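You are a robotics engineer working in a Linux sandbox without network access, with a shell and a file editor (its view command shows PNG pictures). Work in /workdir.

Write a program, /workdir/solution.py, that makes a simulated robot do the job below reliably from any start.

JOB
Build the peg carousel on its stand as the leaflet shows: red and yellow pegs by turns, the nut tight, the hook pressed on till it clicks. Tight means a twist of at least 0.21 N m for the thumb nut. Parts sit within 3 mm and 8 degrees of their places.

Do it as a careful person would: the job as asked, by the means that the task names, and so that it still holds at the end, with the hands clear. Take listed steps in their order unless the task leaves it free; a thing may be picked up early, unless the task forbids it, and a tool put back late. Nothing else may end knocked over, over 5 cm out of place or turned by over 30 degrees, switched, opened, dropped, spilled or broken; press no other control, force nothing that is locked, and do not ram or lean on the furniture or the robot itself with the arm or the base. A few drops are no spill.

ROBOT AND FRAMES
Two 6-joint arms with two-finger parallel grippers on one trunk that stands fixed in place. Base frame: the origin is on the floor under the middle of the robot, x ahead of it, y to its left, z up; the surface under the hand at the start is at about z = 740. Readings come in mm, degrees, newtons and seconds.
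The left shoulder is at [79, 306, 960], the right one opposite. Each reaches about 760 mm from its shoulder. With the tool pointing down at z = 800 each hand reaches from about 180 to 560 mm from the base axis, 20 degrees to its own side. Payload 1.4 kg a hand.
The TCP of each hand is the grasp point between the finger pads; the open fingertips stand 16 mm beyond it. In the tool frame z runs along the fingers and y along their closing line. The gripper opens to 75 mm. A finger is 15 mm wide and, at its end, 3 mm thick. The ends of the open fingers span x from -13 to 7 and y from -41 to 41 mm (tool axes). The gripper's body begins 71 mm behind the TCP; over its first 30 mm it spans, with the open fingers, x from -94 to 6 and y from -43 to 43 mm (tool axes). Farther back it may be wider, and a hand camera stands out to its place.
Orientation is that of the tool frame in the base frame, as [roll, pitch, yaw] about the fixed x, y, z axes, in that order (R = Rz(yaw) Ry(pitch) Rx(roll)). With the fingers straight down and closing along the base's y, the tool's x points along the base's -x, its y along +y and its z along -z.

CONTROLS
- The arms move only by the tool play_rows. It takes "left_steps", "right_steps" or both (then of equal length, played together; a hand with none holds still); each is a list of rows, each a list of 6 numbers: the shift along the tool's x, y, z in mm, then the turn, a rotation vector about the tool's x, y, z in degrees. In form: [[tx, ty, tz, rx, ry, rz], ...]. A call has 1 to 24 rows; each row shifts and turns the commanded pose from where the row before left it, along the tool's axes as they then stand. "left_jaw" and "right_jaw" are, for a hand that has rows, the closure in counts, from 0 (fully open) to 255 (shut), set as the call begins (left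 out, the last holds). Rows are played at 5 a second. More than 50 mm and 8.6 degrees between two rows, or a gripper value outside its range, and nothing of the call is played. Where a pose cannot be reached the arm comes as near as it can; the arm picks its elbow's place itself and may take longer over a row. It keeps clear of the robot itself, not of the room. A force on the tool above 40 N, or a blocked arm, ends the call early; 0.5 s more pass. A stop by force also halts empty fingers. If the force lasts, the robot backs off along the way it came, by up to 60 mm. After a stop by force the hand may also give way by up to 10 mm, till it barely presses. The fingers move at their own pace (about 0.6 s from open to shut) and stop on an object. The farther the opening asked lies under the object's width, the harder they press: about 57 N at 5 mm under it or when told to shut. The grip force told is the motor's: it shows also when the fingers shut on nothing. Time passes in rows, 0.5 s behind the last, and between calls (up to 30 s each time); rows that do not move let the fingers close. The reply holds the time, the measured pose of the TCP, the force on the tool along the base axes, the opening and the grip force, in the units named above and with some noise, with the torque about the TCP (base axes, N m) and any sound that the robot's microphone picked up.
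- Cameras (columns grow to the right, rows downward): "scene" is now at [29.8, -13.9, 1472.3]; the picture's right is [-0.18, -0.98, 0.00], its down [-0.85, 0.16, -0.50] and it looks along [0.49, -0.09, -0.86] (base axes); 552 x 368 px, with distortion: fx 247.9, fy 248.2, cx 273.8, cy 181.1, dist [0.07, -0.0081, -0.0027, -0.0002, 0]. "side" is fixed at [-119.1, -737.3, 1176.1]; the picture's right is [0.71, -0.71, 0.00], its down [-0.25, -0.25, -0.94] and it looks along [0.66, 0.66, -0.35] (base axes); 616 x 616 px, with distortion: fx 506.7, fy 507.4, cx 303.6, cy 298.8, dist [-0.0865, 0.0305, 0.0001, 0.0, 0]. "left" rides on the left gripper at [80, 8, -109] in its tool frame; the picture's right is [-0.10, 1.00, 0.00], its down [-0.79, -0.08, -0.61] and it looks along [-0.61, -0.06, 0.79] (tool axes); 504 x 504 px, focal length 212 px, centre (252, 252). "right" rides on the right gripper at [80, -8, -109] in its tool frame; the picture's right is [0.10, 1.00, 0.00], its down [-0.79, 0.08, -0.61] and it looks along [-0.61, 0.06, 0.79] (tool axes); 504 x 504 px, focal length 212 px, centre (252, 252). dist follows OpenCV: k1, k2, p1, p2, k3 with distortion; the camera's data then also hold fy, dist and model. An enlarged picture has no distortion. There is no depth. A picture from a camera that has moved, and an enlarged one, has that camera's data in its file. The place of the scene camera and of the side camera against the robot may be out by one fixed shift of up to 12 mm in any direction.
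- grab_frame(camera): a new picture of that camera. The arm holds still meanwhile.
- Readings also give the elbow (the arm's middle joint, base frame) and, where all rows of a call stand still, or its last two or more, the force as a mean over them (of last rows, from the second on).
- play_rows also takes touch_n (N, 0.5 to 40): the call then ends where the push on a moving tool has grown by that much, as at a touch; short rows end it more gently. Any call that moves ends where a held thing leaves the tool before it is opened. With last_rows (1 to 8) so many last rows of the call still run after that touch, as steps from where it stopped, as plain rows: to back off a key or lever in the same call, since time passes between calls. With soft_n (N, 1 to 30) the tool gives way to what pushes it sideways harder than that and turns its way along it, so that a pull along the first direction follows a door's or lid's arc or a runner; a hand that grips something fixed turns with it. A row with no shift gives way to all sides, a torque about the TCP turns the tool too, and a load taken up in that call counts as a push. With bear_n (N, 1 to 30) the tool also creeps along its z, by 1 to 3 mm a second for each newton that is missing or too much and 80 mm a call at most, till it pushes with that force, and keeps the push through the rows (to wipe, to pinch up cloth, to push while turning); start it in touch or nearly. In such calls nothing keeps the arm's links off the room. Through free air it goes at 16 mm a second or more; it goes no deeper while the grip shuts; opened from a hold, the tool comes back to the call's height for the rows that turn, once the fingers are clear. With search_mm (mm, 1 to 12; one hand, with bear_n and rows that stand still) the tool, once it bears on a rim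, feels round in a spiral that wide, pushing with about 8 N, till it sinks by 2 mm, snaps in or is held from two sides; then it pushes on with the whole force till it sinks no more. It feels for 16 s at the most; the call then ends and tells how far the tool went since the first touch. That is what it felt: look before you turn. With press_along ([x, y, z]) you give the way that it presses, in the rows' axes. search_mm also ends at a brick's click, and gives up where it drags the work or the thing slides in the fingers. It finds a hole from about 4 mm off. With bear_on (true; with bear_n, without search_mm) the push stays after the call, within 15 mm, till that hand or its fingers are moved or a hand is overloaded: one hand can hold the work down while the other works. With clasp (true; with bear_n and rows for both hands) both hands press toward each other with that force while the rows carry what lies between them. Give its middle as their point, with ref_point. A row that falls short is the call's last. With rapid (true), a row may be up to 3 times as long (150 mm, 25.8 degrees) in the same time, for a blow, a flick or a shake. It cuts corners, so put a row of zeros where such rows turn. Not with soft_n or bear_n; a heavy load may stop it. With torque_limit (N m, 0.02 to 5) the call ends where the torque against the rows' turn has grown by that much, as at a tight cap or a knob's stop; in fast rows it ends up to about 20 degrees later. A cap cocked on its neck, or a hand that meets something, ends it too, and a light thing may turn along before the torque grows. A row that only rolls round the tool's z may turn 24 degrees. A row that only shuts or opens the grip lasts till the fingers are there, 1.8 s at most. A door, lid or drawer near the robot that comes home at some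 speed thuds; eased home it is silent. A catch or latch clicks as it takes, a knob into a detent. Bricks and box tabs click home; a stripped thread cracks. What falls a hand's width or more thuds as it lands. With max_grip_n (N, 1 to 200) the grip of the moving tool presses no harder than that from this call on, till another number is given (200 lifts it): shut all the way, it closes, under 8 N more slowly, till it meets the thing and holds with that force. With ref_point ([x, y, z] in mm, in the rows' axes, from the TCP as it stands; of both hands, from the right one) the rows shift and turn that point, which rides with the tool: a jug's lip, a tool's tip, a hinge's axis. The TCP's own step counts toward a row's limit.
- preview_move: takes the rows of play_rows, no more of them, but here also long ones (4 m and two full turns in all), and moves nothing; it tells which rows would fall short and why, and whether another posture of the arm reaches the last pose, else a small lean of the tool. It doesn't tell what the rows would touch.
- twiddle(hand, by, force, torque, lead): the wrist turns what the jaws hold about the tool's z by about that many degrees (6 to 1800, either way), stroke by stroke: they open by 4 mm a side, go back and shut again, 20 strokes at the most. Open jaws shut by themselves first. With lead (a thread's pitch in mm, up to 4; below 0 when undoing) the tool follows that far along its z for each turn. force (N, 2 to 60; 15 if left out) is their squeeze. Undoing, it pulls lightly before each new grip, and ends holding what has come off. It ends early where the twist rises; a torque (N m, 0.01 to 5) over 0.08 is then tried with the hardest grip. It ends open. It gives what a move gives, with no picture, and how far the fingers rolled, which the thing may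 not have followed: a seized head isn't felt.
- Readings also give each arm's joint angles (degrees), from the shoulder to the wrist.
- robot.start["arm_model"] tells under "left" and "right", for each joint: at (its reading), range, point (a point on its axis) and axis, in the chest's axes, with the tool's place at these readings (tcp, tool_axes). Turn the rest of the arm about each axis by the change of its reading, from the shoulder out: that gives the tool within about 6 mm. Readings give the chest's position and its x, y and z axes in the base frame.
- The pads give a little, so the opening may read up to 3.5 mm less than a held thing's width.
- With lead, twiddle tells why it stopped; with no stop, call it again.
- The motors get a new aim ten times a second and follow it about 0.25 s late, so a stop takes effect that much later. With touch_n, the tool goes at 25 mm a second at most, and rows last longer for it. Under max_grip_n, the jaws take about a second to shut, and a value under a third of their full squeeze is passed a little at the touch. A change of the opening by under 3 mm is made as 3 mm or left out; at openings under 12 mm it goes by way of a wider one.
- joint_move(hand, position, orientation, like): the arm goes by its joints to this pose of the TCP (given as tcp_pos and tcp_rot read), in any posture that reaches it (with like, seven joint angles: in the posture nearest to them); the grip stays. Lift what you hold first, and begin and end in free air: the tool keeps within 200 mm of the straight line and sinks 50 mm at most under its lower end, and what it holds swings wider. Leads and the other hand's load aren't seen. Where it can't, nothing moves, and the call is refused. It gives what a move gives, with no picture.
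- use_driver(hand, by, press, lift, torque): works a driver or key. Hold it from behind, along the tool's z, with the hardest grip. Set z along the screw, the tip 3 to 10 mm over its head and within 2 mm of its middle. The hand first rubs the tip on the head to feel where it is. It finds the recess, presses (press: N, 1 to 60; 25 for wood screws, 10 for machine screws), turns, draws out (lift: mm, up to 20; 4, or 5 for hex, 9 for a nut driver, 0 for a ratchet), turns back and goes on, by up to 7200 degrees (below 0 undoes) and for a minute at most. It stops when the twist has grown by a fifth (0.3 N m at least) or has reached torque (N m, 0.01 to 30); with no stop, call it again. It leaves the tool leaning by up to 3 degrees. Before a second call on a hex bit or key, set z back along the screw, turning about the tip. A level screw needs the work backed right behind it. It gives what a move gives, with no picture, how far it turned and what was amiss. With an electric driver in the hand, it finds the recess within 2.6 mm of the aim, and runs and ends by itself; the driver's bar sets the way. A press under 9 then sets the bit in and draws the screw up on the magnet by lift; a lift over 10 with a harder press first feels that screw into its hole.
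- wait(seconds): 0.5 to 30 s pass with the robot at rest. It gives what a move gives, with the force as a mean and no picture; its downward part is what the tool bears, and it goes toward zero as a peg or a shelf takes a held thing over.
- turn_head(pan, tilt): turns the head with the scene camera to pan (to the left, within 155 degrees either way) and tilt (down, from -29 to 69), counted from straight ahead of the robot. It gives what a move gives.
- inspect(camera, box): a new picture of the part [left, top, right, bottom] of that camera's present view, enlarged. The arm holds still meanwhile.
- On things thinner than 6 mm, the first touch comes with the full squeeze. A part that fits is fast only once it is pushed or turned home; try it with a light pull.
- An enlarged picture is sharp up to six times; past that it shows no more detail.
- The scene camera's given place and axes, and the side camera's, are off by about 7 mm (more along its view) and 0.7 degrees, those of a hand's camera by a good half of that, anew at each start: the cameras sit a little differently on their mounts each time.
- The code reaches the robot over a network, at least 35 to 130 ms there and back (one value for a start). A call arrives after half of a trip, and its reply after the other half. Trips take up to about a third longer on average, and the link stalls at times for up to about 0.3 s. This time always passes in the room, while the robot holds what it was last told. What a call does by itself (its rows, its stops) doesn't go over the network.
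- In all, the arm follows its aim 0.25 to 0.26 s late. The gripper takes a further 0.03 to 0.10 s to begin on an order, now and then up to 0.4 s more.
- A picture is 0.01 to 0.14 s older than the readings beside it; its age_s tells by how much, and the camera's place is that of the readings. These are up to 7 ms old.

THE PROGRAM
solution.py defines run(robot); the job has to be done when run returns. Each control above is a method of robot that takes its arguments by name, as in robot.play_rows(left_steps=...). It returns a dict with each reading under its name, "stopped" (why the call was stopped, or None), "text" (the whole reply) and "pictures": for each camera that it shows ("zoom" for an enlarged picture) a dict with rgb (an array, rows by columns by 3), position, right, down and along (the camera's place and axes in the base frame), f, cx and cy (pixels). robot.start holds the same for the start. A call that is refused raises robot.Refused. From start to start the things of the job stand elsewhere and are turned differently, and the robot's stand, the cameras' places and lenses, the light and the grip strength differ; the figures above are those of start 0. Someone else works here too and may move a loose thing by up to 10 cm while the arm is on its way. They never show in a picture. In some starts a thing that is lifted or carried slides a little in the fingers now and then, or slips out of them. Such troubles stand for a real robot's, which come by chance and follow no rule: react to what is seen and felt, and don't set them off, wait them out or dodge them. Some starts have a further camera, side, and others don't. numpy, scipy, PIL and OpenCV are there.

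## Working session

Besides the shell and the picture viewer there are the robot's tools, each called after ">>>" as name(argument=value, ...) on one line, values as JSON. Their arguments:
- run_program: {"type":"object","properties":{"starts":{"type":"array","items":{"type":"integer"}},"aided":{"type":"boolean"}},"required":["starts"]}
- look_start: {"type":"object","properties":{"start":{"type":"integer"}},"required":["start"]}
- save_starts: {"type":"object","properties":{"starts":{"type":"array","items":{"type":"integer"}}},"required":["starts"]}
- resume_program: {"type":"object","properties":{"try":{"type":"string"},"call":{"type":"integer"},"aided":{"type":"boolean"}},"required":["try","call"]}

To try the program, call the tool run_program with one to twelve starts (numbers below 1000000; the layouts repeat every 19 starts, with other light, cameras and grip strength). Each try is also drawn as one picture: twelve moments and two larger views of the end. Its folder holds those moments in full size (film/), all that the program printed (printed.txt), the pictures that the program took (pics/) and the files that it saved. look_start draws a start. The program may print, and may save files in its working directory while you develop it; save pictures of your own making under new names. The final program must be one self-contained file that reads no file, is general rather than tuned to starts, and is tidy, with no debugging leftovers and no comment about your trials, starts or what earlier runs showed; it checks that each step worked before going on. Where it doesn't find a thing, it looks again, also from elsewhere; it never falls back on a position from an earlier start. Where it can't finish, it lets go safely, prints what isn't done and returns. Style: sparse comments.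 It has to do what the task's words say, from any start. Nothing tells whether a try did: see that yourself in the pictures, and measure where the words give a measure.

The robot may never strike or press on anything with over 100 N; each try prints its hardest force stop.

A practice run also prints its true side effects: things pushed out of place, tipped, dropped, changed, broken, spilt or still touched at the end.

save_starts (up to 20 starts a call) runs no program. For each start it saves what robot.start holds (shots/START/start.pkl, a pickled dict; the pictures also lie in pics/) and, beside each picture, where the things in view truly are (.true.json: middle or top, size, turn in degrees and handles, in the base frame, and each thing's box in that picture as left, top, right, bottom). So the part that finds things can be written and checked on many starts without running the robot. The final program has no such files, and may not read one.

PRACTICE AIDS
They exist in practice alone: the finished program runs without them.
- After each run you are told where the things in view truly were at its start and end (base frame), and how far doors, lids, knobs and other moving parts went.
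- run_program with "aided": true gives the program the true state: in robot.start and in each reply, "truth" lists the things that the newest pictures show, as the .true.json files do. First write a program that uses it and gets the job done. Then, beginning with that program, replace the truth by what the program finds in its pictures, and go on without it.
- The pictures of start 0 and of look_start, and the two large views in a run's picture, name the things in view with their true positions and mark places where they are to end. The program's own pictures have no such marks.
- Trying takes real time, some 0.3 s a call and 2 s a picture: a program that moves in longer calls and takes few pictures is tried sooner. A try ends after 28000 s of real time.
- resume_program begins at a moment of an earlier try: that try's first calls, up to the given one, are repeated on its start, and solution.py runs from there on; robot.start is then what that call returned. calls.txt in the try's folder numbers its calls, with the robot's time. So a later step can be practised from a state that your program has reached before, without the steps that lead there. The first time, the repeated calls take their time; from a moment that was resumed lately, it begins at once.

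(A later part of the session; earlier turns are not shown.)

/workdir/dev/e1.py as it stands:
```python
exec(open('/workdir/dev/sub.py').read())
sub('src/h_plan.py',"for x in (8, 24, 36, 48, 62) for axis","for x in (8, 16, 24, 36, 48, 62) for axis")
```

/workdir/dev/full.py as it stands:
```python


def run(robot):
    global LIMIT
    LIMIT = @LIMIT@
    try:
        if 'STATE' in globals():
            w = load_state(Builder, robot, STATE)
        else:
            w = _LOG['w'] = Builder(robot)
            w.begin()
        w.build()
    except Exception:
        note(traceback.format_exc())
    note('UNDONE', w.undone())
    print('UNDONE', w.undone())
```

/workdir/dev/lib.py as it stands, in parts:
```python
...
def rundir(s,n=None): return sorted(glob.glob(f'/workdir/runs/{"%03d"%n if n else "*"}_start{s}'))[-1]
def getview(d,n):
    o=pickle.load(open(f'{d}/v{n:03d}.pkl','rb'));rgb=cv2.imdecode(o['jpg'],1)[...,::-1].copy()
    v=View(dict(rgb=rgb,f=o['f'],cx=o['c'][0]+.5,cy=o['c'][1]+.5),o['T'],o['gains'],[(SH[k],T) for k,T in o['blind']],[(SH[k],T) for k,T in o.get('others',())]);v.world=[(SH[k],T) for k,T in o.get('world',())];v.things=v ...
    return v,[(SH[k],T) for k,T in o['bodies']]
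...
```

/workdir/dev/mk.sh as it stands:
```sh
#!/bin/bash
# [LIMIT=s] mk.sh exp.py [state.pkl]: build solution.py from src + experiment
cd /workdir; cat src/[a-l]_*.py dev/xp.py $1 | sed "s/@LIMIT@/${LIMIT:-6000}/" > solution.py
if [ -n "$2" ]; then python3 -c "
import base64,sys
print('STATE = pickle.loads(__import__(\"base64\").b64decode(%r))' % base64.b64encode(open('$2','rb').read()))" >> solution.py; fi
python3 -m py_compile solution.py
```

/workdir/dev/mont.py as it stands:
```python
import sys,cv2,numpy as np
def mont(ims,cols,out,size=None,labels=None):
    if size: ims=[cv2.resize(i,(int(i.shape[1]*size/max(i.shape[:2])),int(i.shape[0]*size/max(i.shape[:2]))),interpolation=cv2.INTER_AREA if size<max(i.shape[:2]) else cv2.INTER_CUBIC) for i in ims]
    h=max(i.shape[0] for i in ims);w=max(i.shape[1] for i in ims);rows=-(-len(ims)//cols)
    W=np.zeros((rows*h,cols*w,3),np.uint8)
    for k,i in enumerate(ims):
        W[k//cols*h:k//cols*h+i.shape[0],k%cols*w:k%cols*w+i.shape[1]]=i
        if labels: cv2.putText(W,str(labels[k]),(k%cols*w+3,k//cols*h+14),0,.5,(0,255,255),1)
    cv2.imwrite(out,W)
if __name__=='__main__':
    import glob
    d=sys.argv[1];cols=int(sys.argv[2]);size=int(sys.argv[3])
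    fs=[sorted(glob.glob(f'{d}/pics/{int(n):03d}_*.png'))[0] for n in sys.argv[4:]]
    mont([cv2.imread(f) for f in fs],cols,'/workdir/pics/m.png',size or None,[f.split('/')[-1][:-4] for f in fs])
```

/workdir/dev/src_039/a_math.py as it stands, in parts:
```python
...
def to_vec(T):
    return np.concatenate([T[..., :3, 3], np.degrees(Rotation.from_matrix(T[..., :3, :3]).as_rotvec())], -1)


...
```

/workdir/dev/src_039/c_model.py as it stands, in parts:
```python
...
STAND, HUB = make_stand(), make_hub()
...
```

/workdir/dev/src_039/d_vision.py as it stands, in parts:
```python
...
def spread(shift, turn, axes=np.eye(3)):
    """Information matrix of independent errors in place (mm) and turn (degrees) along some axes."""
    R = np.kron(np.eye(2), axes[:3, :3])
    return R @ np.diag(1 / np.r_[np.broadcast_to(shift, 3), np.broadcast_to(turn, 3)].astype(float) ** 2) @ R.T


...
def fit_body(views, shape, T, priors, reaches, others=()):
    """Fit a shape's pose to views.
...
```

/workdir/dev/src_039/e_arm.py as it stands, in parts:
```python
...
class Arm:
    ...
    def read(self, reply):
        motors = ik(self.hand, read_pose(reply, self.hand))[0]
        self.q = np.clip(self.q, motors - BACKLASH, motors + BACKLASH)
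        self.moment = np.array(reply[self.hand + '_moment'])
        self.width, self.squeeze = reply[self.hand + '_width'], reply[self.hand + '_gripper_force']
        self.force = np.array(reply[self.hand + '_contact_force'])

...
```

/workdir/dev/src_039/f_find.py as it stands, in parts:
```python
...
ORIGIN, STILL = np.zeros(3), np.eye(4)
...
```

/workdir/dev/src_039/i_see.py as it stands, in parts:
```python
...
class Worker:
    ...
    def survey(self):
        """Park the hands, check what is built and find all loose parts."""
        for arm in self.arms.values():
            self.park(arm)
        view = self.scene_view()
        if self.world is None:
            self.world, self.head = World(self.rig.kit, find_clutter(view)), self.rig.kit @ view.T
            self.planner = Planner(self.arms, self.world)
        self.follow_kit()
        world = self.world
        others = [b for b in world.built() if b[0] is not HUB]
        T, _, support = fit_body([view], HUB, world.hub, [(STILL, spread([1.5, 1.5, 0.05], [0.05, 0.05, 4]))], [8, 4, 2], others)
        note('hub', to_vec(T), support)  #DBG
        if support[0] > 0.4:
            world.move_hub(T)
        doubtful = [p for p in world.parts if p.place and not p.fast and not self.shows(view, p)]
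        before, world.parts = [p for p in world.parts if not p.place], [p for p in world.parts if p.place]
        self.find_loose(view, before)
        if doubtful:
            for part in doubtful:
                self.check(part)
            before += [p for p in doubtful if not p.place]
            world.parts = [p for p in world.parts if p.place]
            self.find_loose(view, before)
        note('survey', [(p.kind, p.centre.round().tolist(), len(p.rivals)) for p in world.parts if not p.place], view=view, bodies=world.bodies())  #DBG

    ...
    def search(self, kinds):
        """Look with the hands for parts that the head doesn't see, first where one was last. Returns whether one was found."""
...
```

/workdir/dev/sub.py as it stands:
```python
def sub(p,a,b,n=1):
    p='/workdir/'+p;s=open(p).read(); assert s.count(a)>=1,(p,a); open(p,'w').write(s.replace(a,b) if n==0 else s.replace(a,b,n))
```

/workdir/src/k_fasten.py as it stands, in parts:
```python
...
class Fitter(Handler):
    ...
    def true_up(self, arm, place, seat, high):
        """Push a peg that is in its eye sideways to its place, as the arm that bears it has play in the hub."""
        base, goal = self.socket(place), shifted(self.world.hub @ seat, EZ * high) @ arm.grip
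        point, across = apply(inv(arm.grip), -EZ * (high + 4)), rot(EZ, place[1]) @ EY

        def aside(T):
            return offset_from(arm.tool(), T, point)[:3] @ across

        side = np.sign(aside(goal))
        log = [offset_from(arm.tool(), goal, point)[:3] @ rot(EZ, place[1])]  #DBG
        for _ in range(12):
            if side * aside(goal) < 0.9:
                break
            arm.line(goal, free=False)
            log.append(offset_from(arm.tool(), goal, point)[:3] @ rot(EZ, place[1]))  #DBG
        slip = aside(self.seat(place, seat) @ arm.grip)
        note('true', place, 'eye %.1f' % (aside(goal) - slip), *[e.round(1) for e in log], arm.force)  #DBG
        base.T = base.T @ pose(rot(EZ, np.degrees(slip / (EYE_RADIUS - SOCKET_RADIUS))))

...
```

>>> resume_program(try="039_start118", call=805)

```text
start 118: the program ran to its end; ended at 1720 s after 349 calls; force stops 0; side effects: none; picture: runs/041_start118/film.png
truly, at the start (base frame, mm): carousel arm middle [388.0, 225.0, 755.0], turned -98.0 degrees; carousel arm middle [642.0, 404.0, 752.0], turned -3.0 degrees; carousel arm middle [436.0, 184.0, 755.0], turned 91.0 degrees; carousel arm middle [605.0, 161.0, 755.0], turned 63.0 degrees; carousel arm middle [504.0, 364.0, 762.0], turned -57.0 degrees; carousel arm middle [386.0, 408.0, 755.0], turned 178.0 degrees; hub cover middle [565.0, -266.0, 757.0], turned 50.0 degrees; red hanging peg middle [494.0, -148.0, 781.0], turned -29.0 degrees; red hanging peg middle [455.0, -220.0, 787.0], turned -90.0 degrees; red hanging peg middle [455.0, -270.0, 787.0], turned -90.0 degrees; yellow hanging peg middle [400.0, -184.0, 786.0], turned 90.0 degrees; yellow hanging peg middle [385.0, -220.0, 787.0], turned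 -90.0 degrees; yellow hanging peg middle [370.0, -333.0, 781.0], turned -99.0 degrees; thumb nut middle [569.0, -40.0, 754.0], turned 88.0 degrees; swivel hook middle [530.0, -94.0, 756.0], turned -66.0 degrees
truly, at the end (base frame, mm): carousel arm middle [577.0, 9.0, 811.0], turned -31.0 degrees; carousel arm middle [441.0, 12.0, 811.0], turned -150.0 degrees; carousel arm middle [579.0, 89.0, 811.0], turned 30.0 degrees; carousel arm middle [442.0, 90.0, 811.0], turned 150.0 degrees; carousel arm middle [507.0, -28.0, 811.0], turned -92.0 degrees; carousel arm middle [511.0, 129.0, 811.0], turned 90.0 degrees; hub cover middle [510.0, 50.0, 830.0], turned 49.0 degrees; red hanging peg middle [506.0, -73.0, 800.0], turned 88.0 degrees; red hanging peg middle [618.0, 110.0, 800.0], turned -151.0 degrees; red hanging peg middle [404.0, 113.0, 800.0], turned -31.0 degrees; yellow hanging peg middle [511.0, 173.0, 800.0], turned 89.0 degrees; yellow hanging peg middle [615.0, -15.0, 800.0], turned -32.0 degrees; yellow hanging peg middle [403.0, -10.0, 800.0], turned -151.0 degrees; thumb nut middle [510.0, 50.0, 843.0], turned 44.0 degrees; swivel hook middle [510.0, 50.0, 891.0], turned 148.0 degrees
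UNDONE []
```

```bash
cd /workdir && export OMP_NUM_THREADS=1; grep -E " true | sits |TROUBLE" runs/041_start118/out.txt | cut -c1-330; python3 dev/a1.py 041 118
```

```text
850 1308s true ('yellow', 210) eye 0.6 [ 0.5  0.9 -0. ] [ 0.6 -0.3 -2.2] [-0.1 -1.4 -0.9] 
854 1312s sits ('yellow', 210) 0.93 [ 0.19 -0.67 -0.62 -0.06 -0.14 -0.75]  [v013] [v014]
889 1360s true ('red', 270) eye -2.0 [ 0.8 -1.7 -0.3] [ 0.8 -2.4 -0.7] [ 0.8 -1.8 -0.9] [ 0.8 -0.6  0.4] [9.1 2.3 0.2] 
893 1364s sits ('red', 270) 0.97 [-0.03 -0.16 -0.51  0.01  0.35 -0.16]  [v028] [v029]
954 1442s true ('yellow', 330) eye 2.1 [ 0.7  1.6 -0.6] [-0.2 -0.3 -6.5] [10.4  4.1 -2.5] 
958 1445s sits ('yellow', 330) 0.95 [ 0.58 -0.69 -0.36  0.2  -0.08 -0.18]  [v047] [v048]
1008 1511s true ('yellow', 90) eye 1.6 [ 0.7  1.  -0.2] [ 0.8  2.3 -2.9] [ 0.6  2.  -0.7] [-0.1  1.6 -0.9] [-0.   1.5 -0.8] [ 0.5  0.9 -0.3] [-0.7  1.2 -0.5] [ 0.2  0.9 -0.4] [ 0.3  1.1 -2.2] [ 0.1  0.6 -1.3] [ 1.   0.5 -2. ] 
1012 1514s sits ('yellow', 90) 0.96 [-0.14  0.39 -0.3  -0.01  0.24 -0.26]  [v060] [v061]
1046 1560s true ('red', 150) eye 1.9 [1.4 2.3 0.1] [ 1.5  2.1 -1.7] [ 0.1  2.1 -1.2] [ 1.4  0.3 -0.6] [-2.  -0.6 -1.3] 
1050 1563s sits ('red', 150) 0.97 [-0.06  0.16 -0.04 -0.32 -0.21 -0.28]  [v073] [v074]
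1094 1645s sits None 0.91 [-0.46  0.41  1.02  0.24  0.32 -0.6 ]  [v089] [v090]
1133 1699s true ('red', 30) eye 1.4 [ 0.8  1.6 -0.2] [ 0.6  1.1 -1.8] [-0.   0.2 -1. ] [-2.1  1.  -1.4] 
1137 1702s sits ('red', 30) 0.96 [ 0.57  0.11 -0.26  0.44 -0.08 -0.44]  [v102] [v103]
== 118
 1259s hub  -2.7  -0.6  -0.6  -0.2  -1.7  -4.8  -0.9 | sup 0.82 |                                    
 1719s hub  -2.8  -1.1  -1.0  -0.8  -1.7  -4.4  -2.4 | sup 0.86 |  -1.6  -1.1  -1.5  -2.0  -4.1  -3.5
```

```bash
cd /workdir && export OMP_NUM_THREADS=1; cat > dev/a3.py <<'E'
exec(open('/workdir/dev/lib.py').read())
import re
for s in sys.argv[2:]:
    d=rundir(s,int(sys.argv[1]))
    L=[l for l in open(d+'/out.txt') if ' survey ' in l]
    out=[]
    for line in (L[0],L[-2],L[-1]):
        v,b=getview(d,int(re.search(r'\[v(\d+)\]',line).group(1)))
        hub=b[1][1]; others=[x for x in b if x[0] is not HUB]
        out.append([to_vec(fit_body([v],HUB,STILL,[(STILL, spread([1.5, 1.5, 0.05], [0.05, 0.05, p]))],[8,4,2],others)[0])[5] for p in (4,10,40)])
    print(s,*np.round(out,2))
E
python3 dev/a3.py 39 110 111 113 114 115 116 117 118 119 120 121 122 2>&1 | cut -c1-150
cat > /tmp/tr.py <<'E'
import numpy as np
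# mean tangential offset of the arms' roots from the truth at the end of run 039
D={110:((510,150),[(577,109,-32),(511,229,89),(510,71,-90),(578,189,30),(443,192,148),(441,111,-151)]),
111:((560,0),[(627,-41,-32),(561,79,90),(492,-39,-150),(628,40,31),(558,-79,-92),(492,39,150)]),
113:((510,-50),[(578,-11,31),(510,28,90),(509,-129,-90),(441,-88,-151),(442,-10,150),(577,-91,-30)]),
114:((560,-100),[(559,-179,-90),(627,-141,-32),(561,-21,90),(492,-139,-150),(628,-61,30),(492,-61,151)]),
115:((510,-100),[(578,-61,30),(442,-60,150),(577,-141,-32),(511,-21,90),(509,-178,-90),(441,-138,-150)]),
116:((560,0),[(558,-78,-91),(628,-40,-30),(561,79,90),(492,40,151),(628,39,30),(491,-38,-151)]),
117:((510,0),[(578,40,31),(508,-79,-92),(578,-40,-30),(442,-39,-150),(510,79,91),(442,40,150)]),
118:((510,50),[(578,10,-30),(441,12,-150),(578,89,31),(442,90,150),(507,-29,-93),(510,129,90)]),
119:((460,200),[(461,278,89),(460,121,-90),(393,242,148),(528,160,-30),(528,239,30),(392,161,-150)]),
120:((510,50),[(510,129,90),(578,89,30),(442,11,-149),(578,11,-29),(508,-28,-91),(442,89,151)]),
121:((510,50),[(577,10,-31),(511,129,89),(509,-28,-90),(443,91,149),(442,11,-150),(578,89,30)]),
122:((510,-100),[(579,-62,29),(442,-139,-149),(577,-140,-30),(510,-179,-89),(511,-21,90),(442,-60,149)])}
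r=[];R=[]
for c,A in D.values():
    for x,y,w in A:
        a=round((w-30)/60)*60+30; u=np.radians(a)
        t=(x-c[0])*-np.sin(u)+(y-c[1])*np.cos(u); R.append((x-c[0])*np.cos(u)+(y-c[1])*np.sin(u))
        r.append(t-49.5*np.radians(w-a))
print('hub yaw from roots',np.degrees(np.mean(r)/29).round(2),'+-',np.degrees(np.std(r)/29/72**.5).round(2),'R',np.mean(R).round(2))
E
python3 /tmp/tr.py
```

```text
110 [-0.21 -0.2  -0.21] [-0.97 -1.21 -1.25] [-0.68 -0.84 -0.87]
111 [-0.03 -0.03 -0.04] [-1.28 -1.42 -1.48] [-0.95 -1.04 -1.06]
113 [0.09 0.1  0.1 ] [-1.38 -1.57 -1.61] [-1.3  -1.43 -1.5 ]
114 [0.12 0.15 0.15] [-1.22 -1.42 -1.45] [-1.22 -1.4  -1.43]
115 [0.14 0.15 0.15] [-1.1  -1.26 -1.34] [-0.91 -1.07 -1.11]
116 [0.02 0.02 0.03] [-1.25 -1.38 -1.4 ] [-1.33 -1.45 -1.49]
117 [ 0. -0. -0.] [-0.78 -0.89 -0.92] [-0.73 -0.86 -0.88]
118 [-0.22 -0.23 -0.23] [-1.19 -1.33 -1.37] [-1.11 -1.28 -1.31]
119 [0.02 0.02 0.02] [-1.02 -1.21 -1.26] [-0.93 -1.14 -1.17]
120 [-0.14 -0.15 -0.15] [-1.07 -1.22 -1.25] [-0.85 -0.98 -1.  ]
121 [-0.05 -0.05 -0.06] [-1.25 -1.5  -1.58] [-0.98 -1.16 -1.2 ]
122 [0.12 0.13 0.13] [-0.74 -0.83 -0.88] [-0.71 -0.79 -0.81]
hub yaw from roots -1.18 +- 0.11 R 78.65
```

```bash
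cd /workdir && python3 - <<'E'
exec(open('/workdir/dev/sub.py').read())
sub('src/k_fasten.py',"if side * aside(goal) < 0.9:","if side * aside(goal) < 0.6:")
sub('src/i_see.py',"spread([1.5, 1.5, 0.05], [0.05, 0.05, 4])","spread([1.5, 1.5, 0.05], [0.05, 0.05, 20])")
E
grep -E "TROUBLE|!!" runs/039_start*/out.txt | grep -vE "click|snap" | cut -c6-170; for s in 110 111 113 114 115 116 117 118 119 120 121 122; do echo -n "$s: "; grep -E "^[0-9]+ [0-9]+s twist " runs/039_start$s/out.txt | tail -n 7 | awk '{printf "%s ", $5}'; echo " strokes $(grep -c ' gap ' runs/039_start$s/out.txt) regrips $(grep -c ' regrip ' runs/039_start$s/out.txt)"; done
```

```text
039_start110/out.txt:361 667s TROUBLE the fingers missed a part  
039_start111/out.txt:253 444s TROUBLE a arm does not come up  
039_start113/out.txt:208 374s TROUBLE a arm is not where it was  
039_start114/out.txt:171 319s TROUBLE a arm is not where it was  
039_start116/out.txt:393 656s TROUBLE the fingers missed a part  
039_start116/out.txt:567 918s !! play_rows stopped in row 1 (left hand): the held thing left the tool; the commanded pose is now the measured one [] 
039_start116/out.txt:569 920s TROUBLE the left hand stopped short: stopped in row 1 (left hand): the held thing left the tool; the commanded pose is now the measured
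039_start117/out.txt:395 679s TROUBLE a arm is not where it was  
039_start122/out.txt:58 109s TROUBLE the fingers missed a part  
110: 0.04 0.05 0.07 0.07 0.29 0.48 0.33  strokes 10 regrips 10
111: 0.19 0.16 0.21 0.28 0.33 0.36 0.38  strokes 22 regrips 27
113: 0.12 0.16 0.22 0.21 0.23 0.43 0.51  strokes 15 regrips 17
114: 0.32 0.15 0.20 0.25 0.27 0.35 0.42  strokes 17 regrips 21
115: 0.13 0.22 0.27 0.36 0.26 0.29 0.45  strokes 14 regrips 16
116: 0.19 0.16 0.16 0.20 0.35 0.34 0.31  strokes 21 regrips 25
117: 0.37 0.20 -0.21 0.14 0.39 0.39 0.66  strokes 17 regrips 23
118: 0.08 0.18 0.29 0.19 0.36 0.42 0.21  strokes 16 regrips 17
119: 0.19 0.15 0.07 0.13 0.21 0.43 0.37  strokes 11 regrips 14
120: 0.15 0.28 0.22 0.28 0.34 0.37 0.39  strokes 15 regrips 18
121: 0.16 0.24 0.32 0.28 0.28 0.36 0.47  strokes 14 regrips 23
122: 0.18 0.15 0.20 0.28 0.34 0.35 0.38  strokes 10 regrips 11
```

```bash
cd /workdir && sed -n 555,580p runs/039_start116/out.txt | cut -c1-170
```

```text
856 1328s look left sup 0.87 0.87 n 972 tries 0 doubt 4 [-0.43  0.18  0.33  0.02  0.4  -0.25]  [v229]
856 1328s watch right 2.6 1.7 [ 0.43  0.82 -0.38] 280.0 [ 0.64 -0.45 -0.62] 
856 1328s travel right 31 -11.3 [ 17.  21.  84.  40. -29. -31.] 
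859 1336s look right sup 0.86 0.86 n 1225 tries 0 doubt 4 [1.   0.92 1.51 0.43 0.07 0.07]  [v230]
861 1336s anchor 0.82 [ 0.19 -0.07  0.    0.    0.   -0.64] ('0.94 1.0', array([ 0.22, -0.2 ,  0.32])) ('0.67 0.8', array([ 0.1 , -0.05,  0.47])) 
861 1336s held hook ['0.94'] [ 1.74  0.36 -0.9  -0.32 -1.28 -0.89] 0.94 1.0 0.94 1.0  [v231] [v232]
872 1347s anchor 0.78 [ 0.04 -0.    0.    0.    0.   -0.22] ('0.94 0.8', array([ 0.57, -0.04,  0.3 ])) ('0.56 0.5', array([-0.68,  0.19, -0.1 ])) 
872 1347s held hook ['0.91'] [-0.91  0.22 -0.29 -0.07 -0.25 -0.34] 0.90 1.0 0.91 1.0  [v233] [v234]
872 1347s enter ('hook', 0) left 0.2 q2 70 [ 0.87 -0.49] [ 0.15 -0.05 -0.06] [-0.5   0.19  0.95] [ 0.14 -0.24  1.8   0.02  0.49  0.55] [-8.9  5.6 -0.4] 
875 1349s anchor 0.68 [ 0.18 -0.02  0.    0.    0.    0.14] ('0.91 0.8', array([ 0.37, -0.24,  0.44])) ('0.36 0.6', array([ 0.31, -0.61,  0.04])) 
875 1349s held hook ['0.90'] [ 0.83 -0.08  0.43  0.11 -0.02 -0.01] 0.91 1.0 0.90 1.0  [v235] [v236]
875 1349s down [-0.16 -1.21  2.2  -0.37 -0.16 -0.4 ] [ 4.1 -3.3  2.7] 
876 1351s press 6 [-1.39  0.74 -2.7   0.17  0.37  0.05] [-1.9  1.   6.9] [-0.02  0.   -0.01] 
877 1352s press 9 [-2.46  1.29 -4.59  0.31  0.67  0.09] [-3.4  1.8  9.2] [-0.08 -0.02  0.01] 
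878 1354s press 12 [-3.85  2.13 -6.46  0.52  1.01  0.09] [-3.5  1.7 11.6] [-0.03  0.01  0.01] 
879 1355s press 15 [-4.32  2.41 -7.47  0.58  1.11  0.09] [ 0.5 -1.6 17.3] [0.02 0.1  0.01] 
880 1356s !! play_rows None ['heard: snap'] 
880 1356s press 18 [ -6.73   3.81 -11.63   0.82   1.55   0.12] [ 0.   1.  18.6] [-0.07  0.06 -0.03] 
885 1360s anchor 0.66 [ 0.08 -0.73  0.02  0.01  0.01 -0.12] ('0.91 0.8', array([0.27, 0.6 , 0.41])) ('0.46 0.9', array([-0.01, -1.18,  0.37])) 
885 1360s sits ('hook', 0) 0.92 [-0.29 -0.01  0.76 -0.58  0.09  0.  ]  [v237] [v238]
885 1360s STATE 885 real 1931 
885 1360s travel left 34 -17.0 [ 95. -10. 105.  80.   0.   0.] 
887 1370s travel right 32 -80.0 [-95. -10. 105.  80.   0.   0.] 
898 1378s scene 0.87 
898 1378s board [ 0.06  0.21 -0.02  0.21  0.15  0.13  0.18  0.19] 
898 1378s hub [ 0.42  0.11  0.    0.    0.   -1.24] [ 0.98  0.91 38.  ] 
```

```bash
cd /workdir && grep -n -B14 -A22 "left the tool; the commanded pose is now the measured one \[\]" runs/039_start116/out.txt | cut -c1-150 | grep -vE " look | travel | watch "
```

```text
378-545 883s held nut ['0.74'] [ 0.1   0.02 -0.95  0.06  0.71 -0.04] 0.95 1.0 0.54 1.0  [v167] [v168]
379-545 883s down [-0.13  0.05  9.02 -0.08  0.16  0.48] [-9.  -4.9  0.5] 
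380-549 888s anchor 0.78 [ 0.11  0.07  0.    0.    0.   -0.09] ('0.90 0.8', array([ 0.15, -0.13,  0.08])) ('0.67 0.9', array([0.3 , 0.28, 0.01])) 
381-549 888s sits ('nut', 0) 0.87 [-0.16 -0.1   0.15 -0.34  0.7   0.  ]  [v169] [v170]
382-549 888s STATE 549 real 1337 
383-549 888s stroke left [-10.32   0.    20.18   0.   135.     0.  ] 25.0 -90.0 
387-555 904s refit nut [  0.72   0.34 166.  ] [ 0.42  0.33 -0.04 -0.12  0.53  0.  ]  [v172]
389-558 906s refit nut [  0.63   0.28 140.  ] [ 0.07 -0.2   0.28  0.13  0.14  0.01]  [v174]
390-558 906s gap 9.27 False 
391-561 910s regrip [-0.27 -0.11  0.05] [-0.72 -0.92  4.81] 27.6 10.8 
392:567 918s !! play_rows stopped in row 1 (left hand): the held thing left the tool; the commanded pose is now the measured one [] 
393-567 918s relax 
394-569 920s TROUBLE the left hand stopped short: stopped in row 1 (left hand): the held thing left the tool; the commanded pose is now the measured o
395-569 920s STATE 569 real 1365 
397-581 930s scene 0.87 
398-581 930s board [ 0.05  0.13 -0.01  0.12  0.15  0.07  0.17  0.11] 
399-581 930s hub [ 0.51  0.27  0.    0.    0.   -0.6 ] [ 0.98  0.73 46.  ] 
400-581 930s shows ('arm', 270) 0.6 px [  0.92   0.14 143.  ] 
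401-581 930s shows ('arm', 90) 1.6 px [  0.93   0.08 141.  ] 
402-581 930s shows ('arm', 330) 0.7 px [  0.91   0.18 125.  ] 
403-581 930s shows ('arm', 150) 2.6 px [  0.91   0.15 156.  ] 
404-581 930s shows ('arm', 30) 1.3 px [  0.92   0.09 122.  ] 
405-581 930s shows ('arm', 210) 0.8 px [  0.92   0.02 157.  ] 
406-581 930s shows ('cover', 0) 0.8 px [  0.94   0.15 157.  ] 
407-581 930s shows ('nut', 0) 0.8 px [ 1.    0.38 57.  ] 
408-581 930s survey [('hook', [-7.0, -221.0, 10.0], 0), ('red', [-28.0, -389.0, 31.0], 0), ('red', [-82.0, -190.0, 32.0], 0), ('red', [-55.0, -270.0, 
409-581 930s STATE 581 real 1381 
410-581 930s stroke left [-10.32   0.    20.18   0.   135.     0.  ] 25.0 -90.0 
413-586 945s refit nut [  0.86   0.28 169.  ] [ 0.16  0.21  0.01 -0.13  0.4  -0.01]  [v177]
```

```bash
cd /workdir && rm -rf dev/src_042 && cp -r src dev/src_042 && LIMIT=7000 dev/mk.sh dev/full.py
```

```text
(no output)
```

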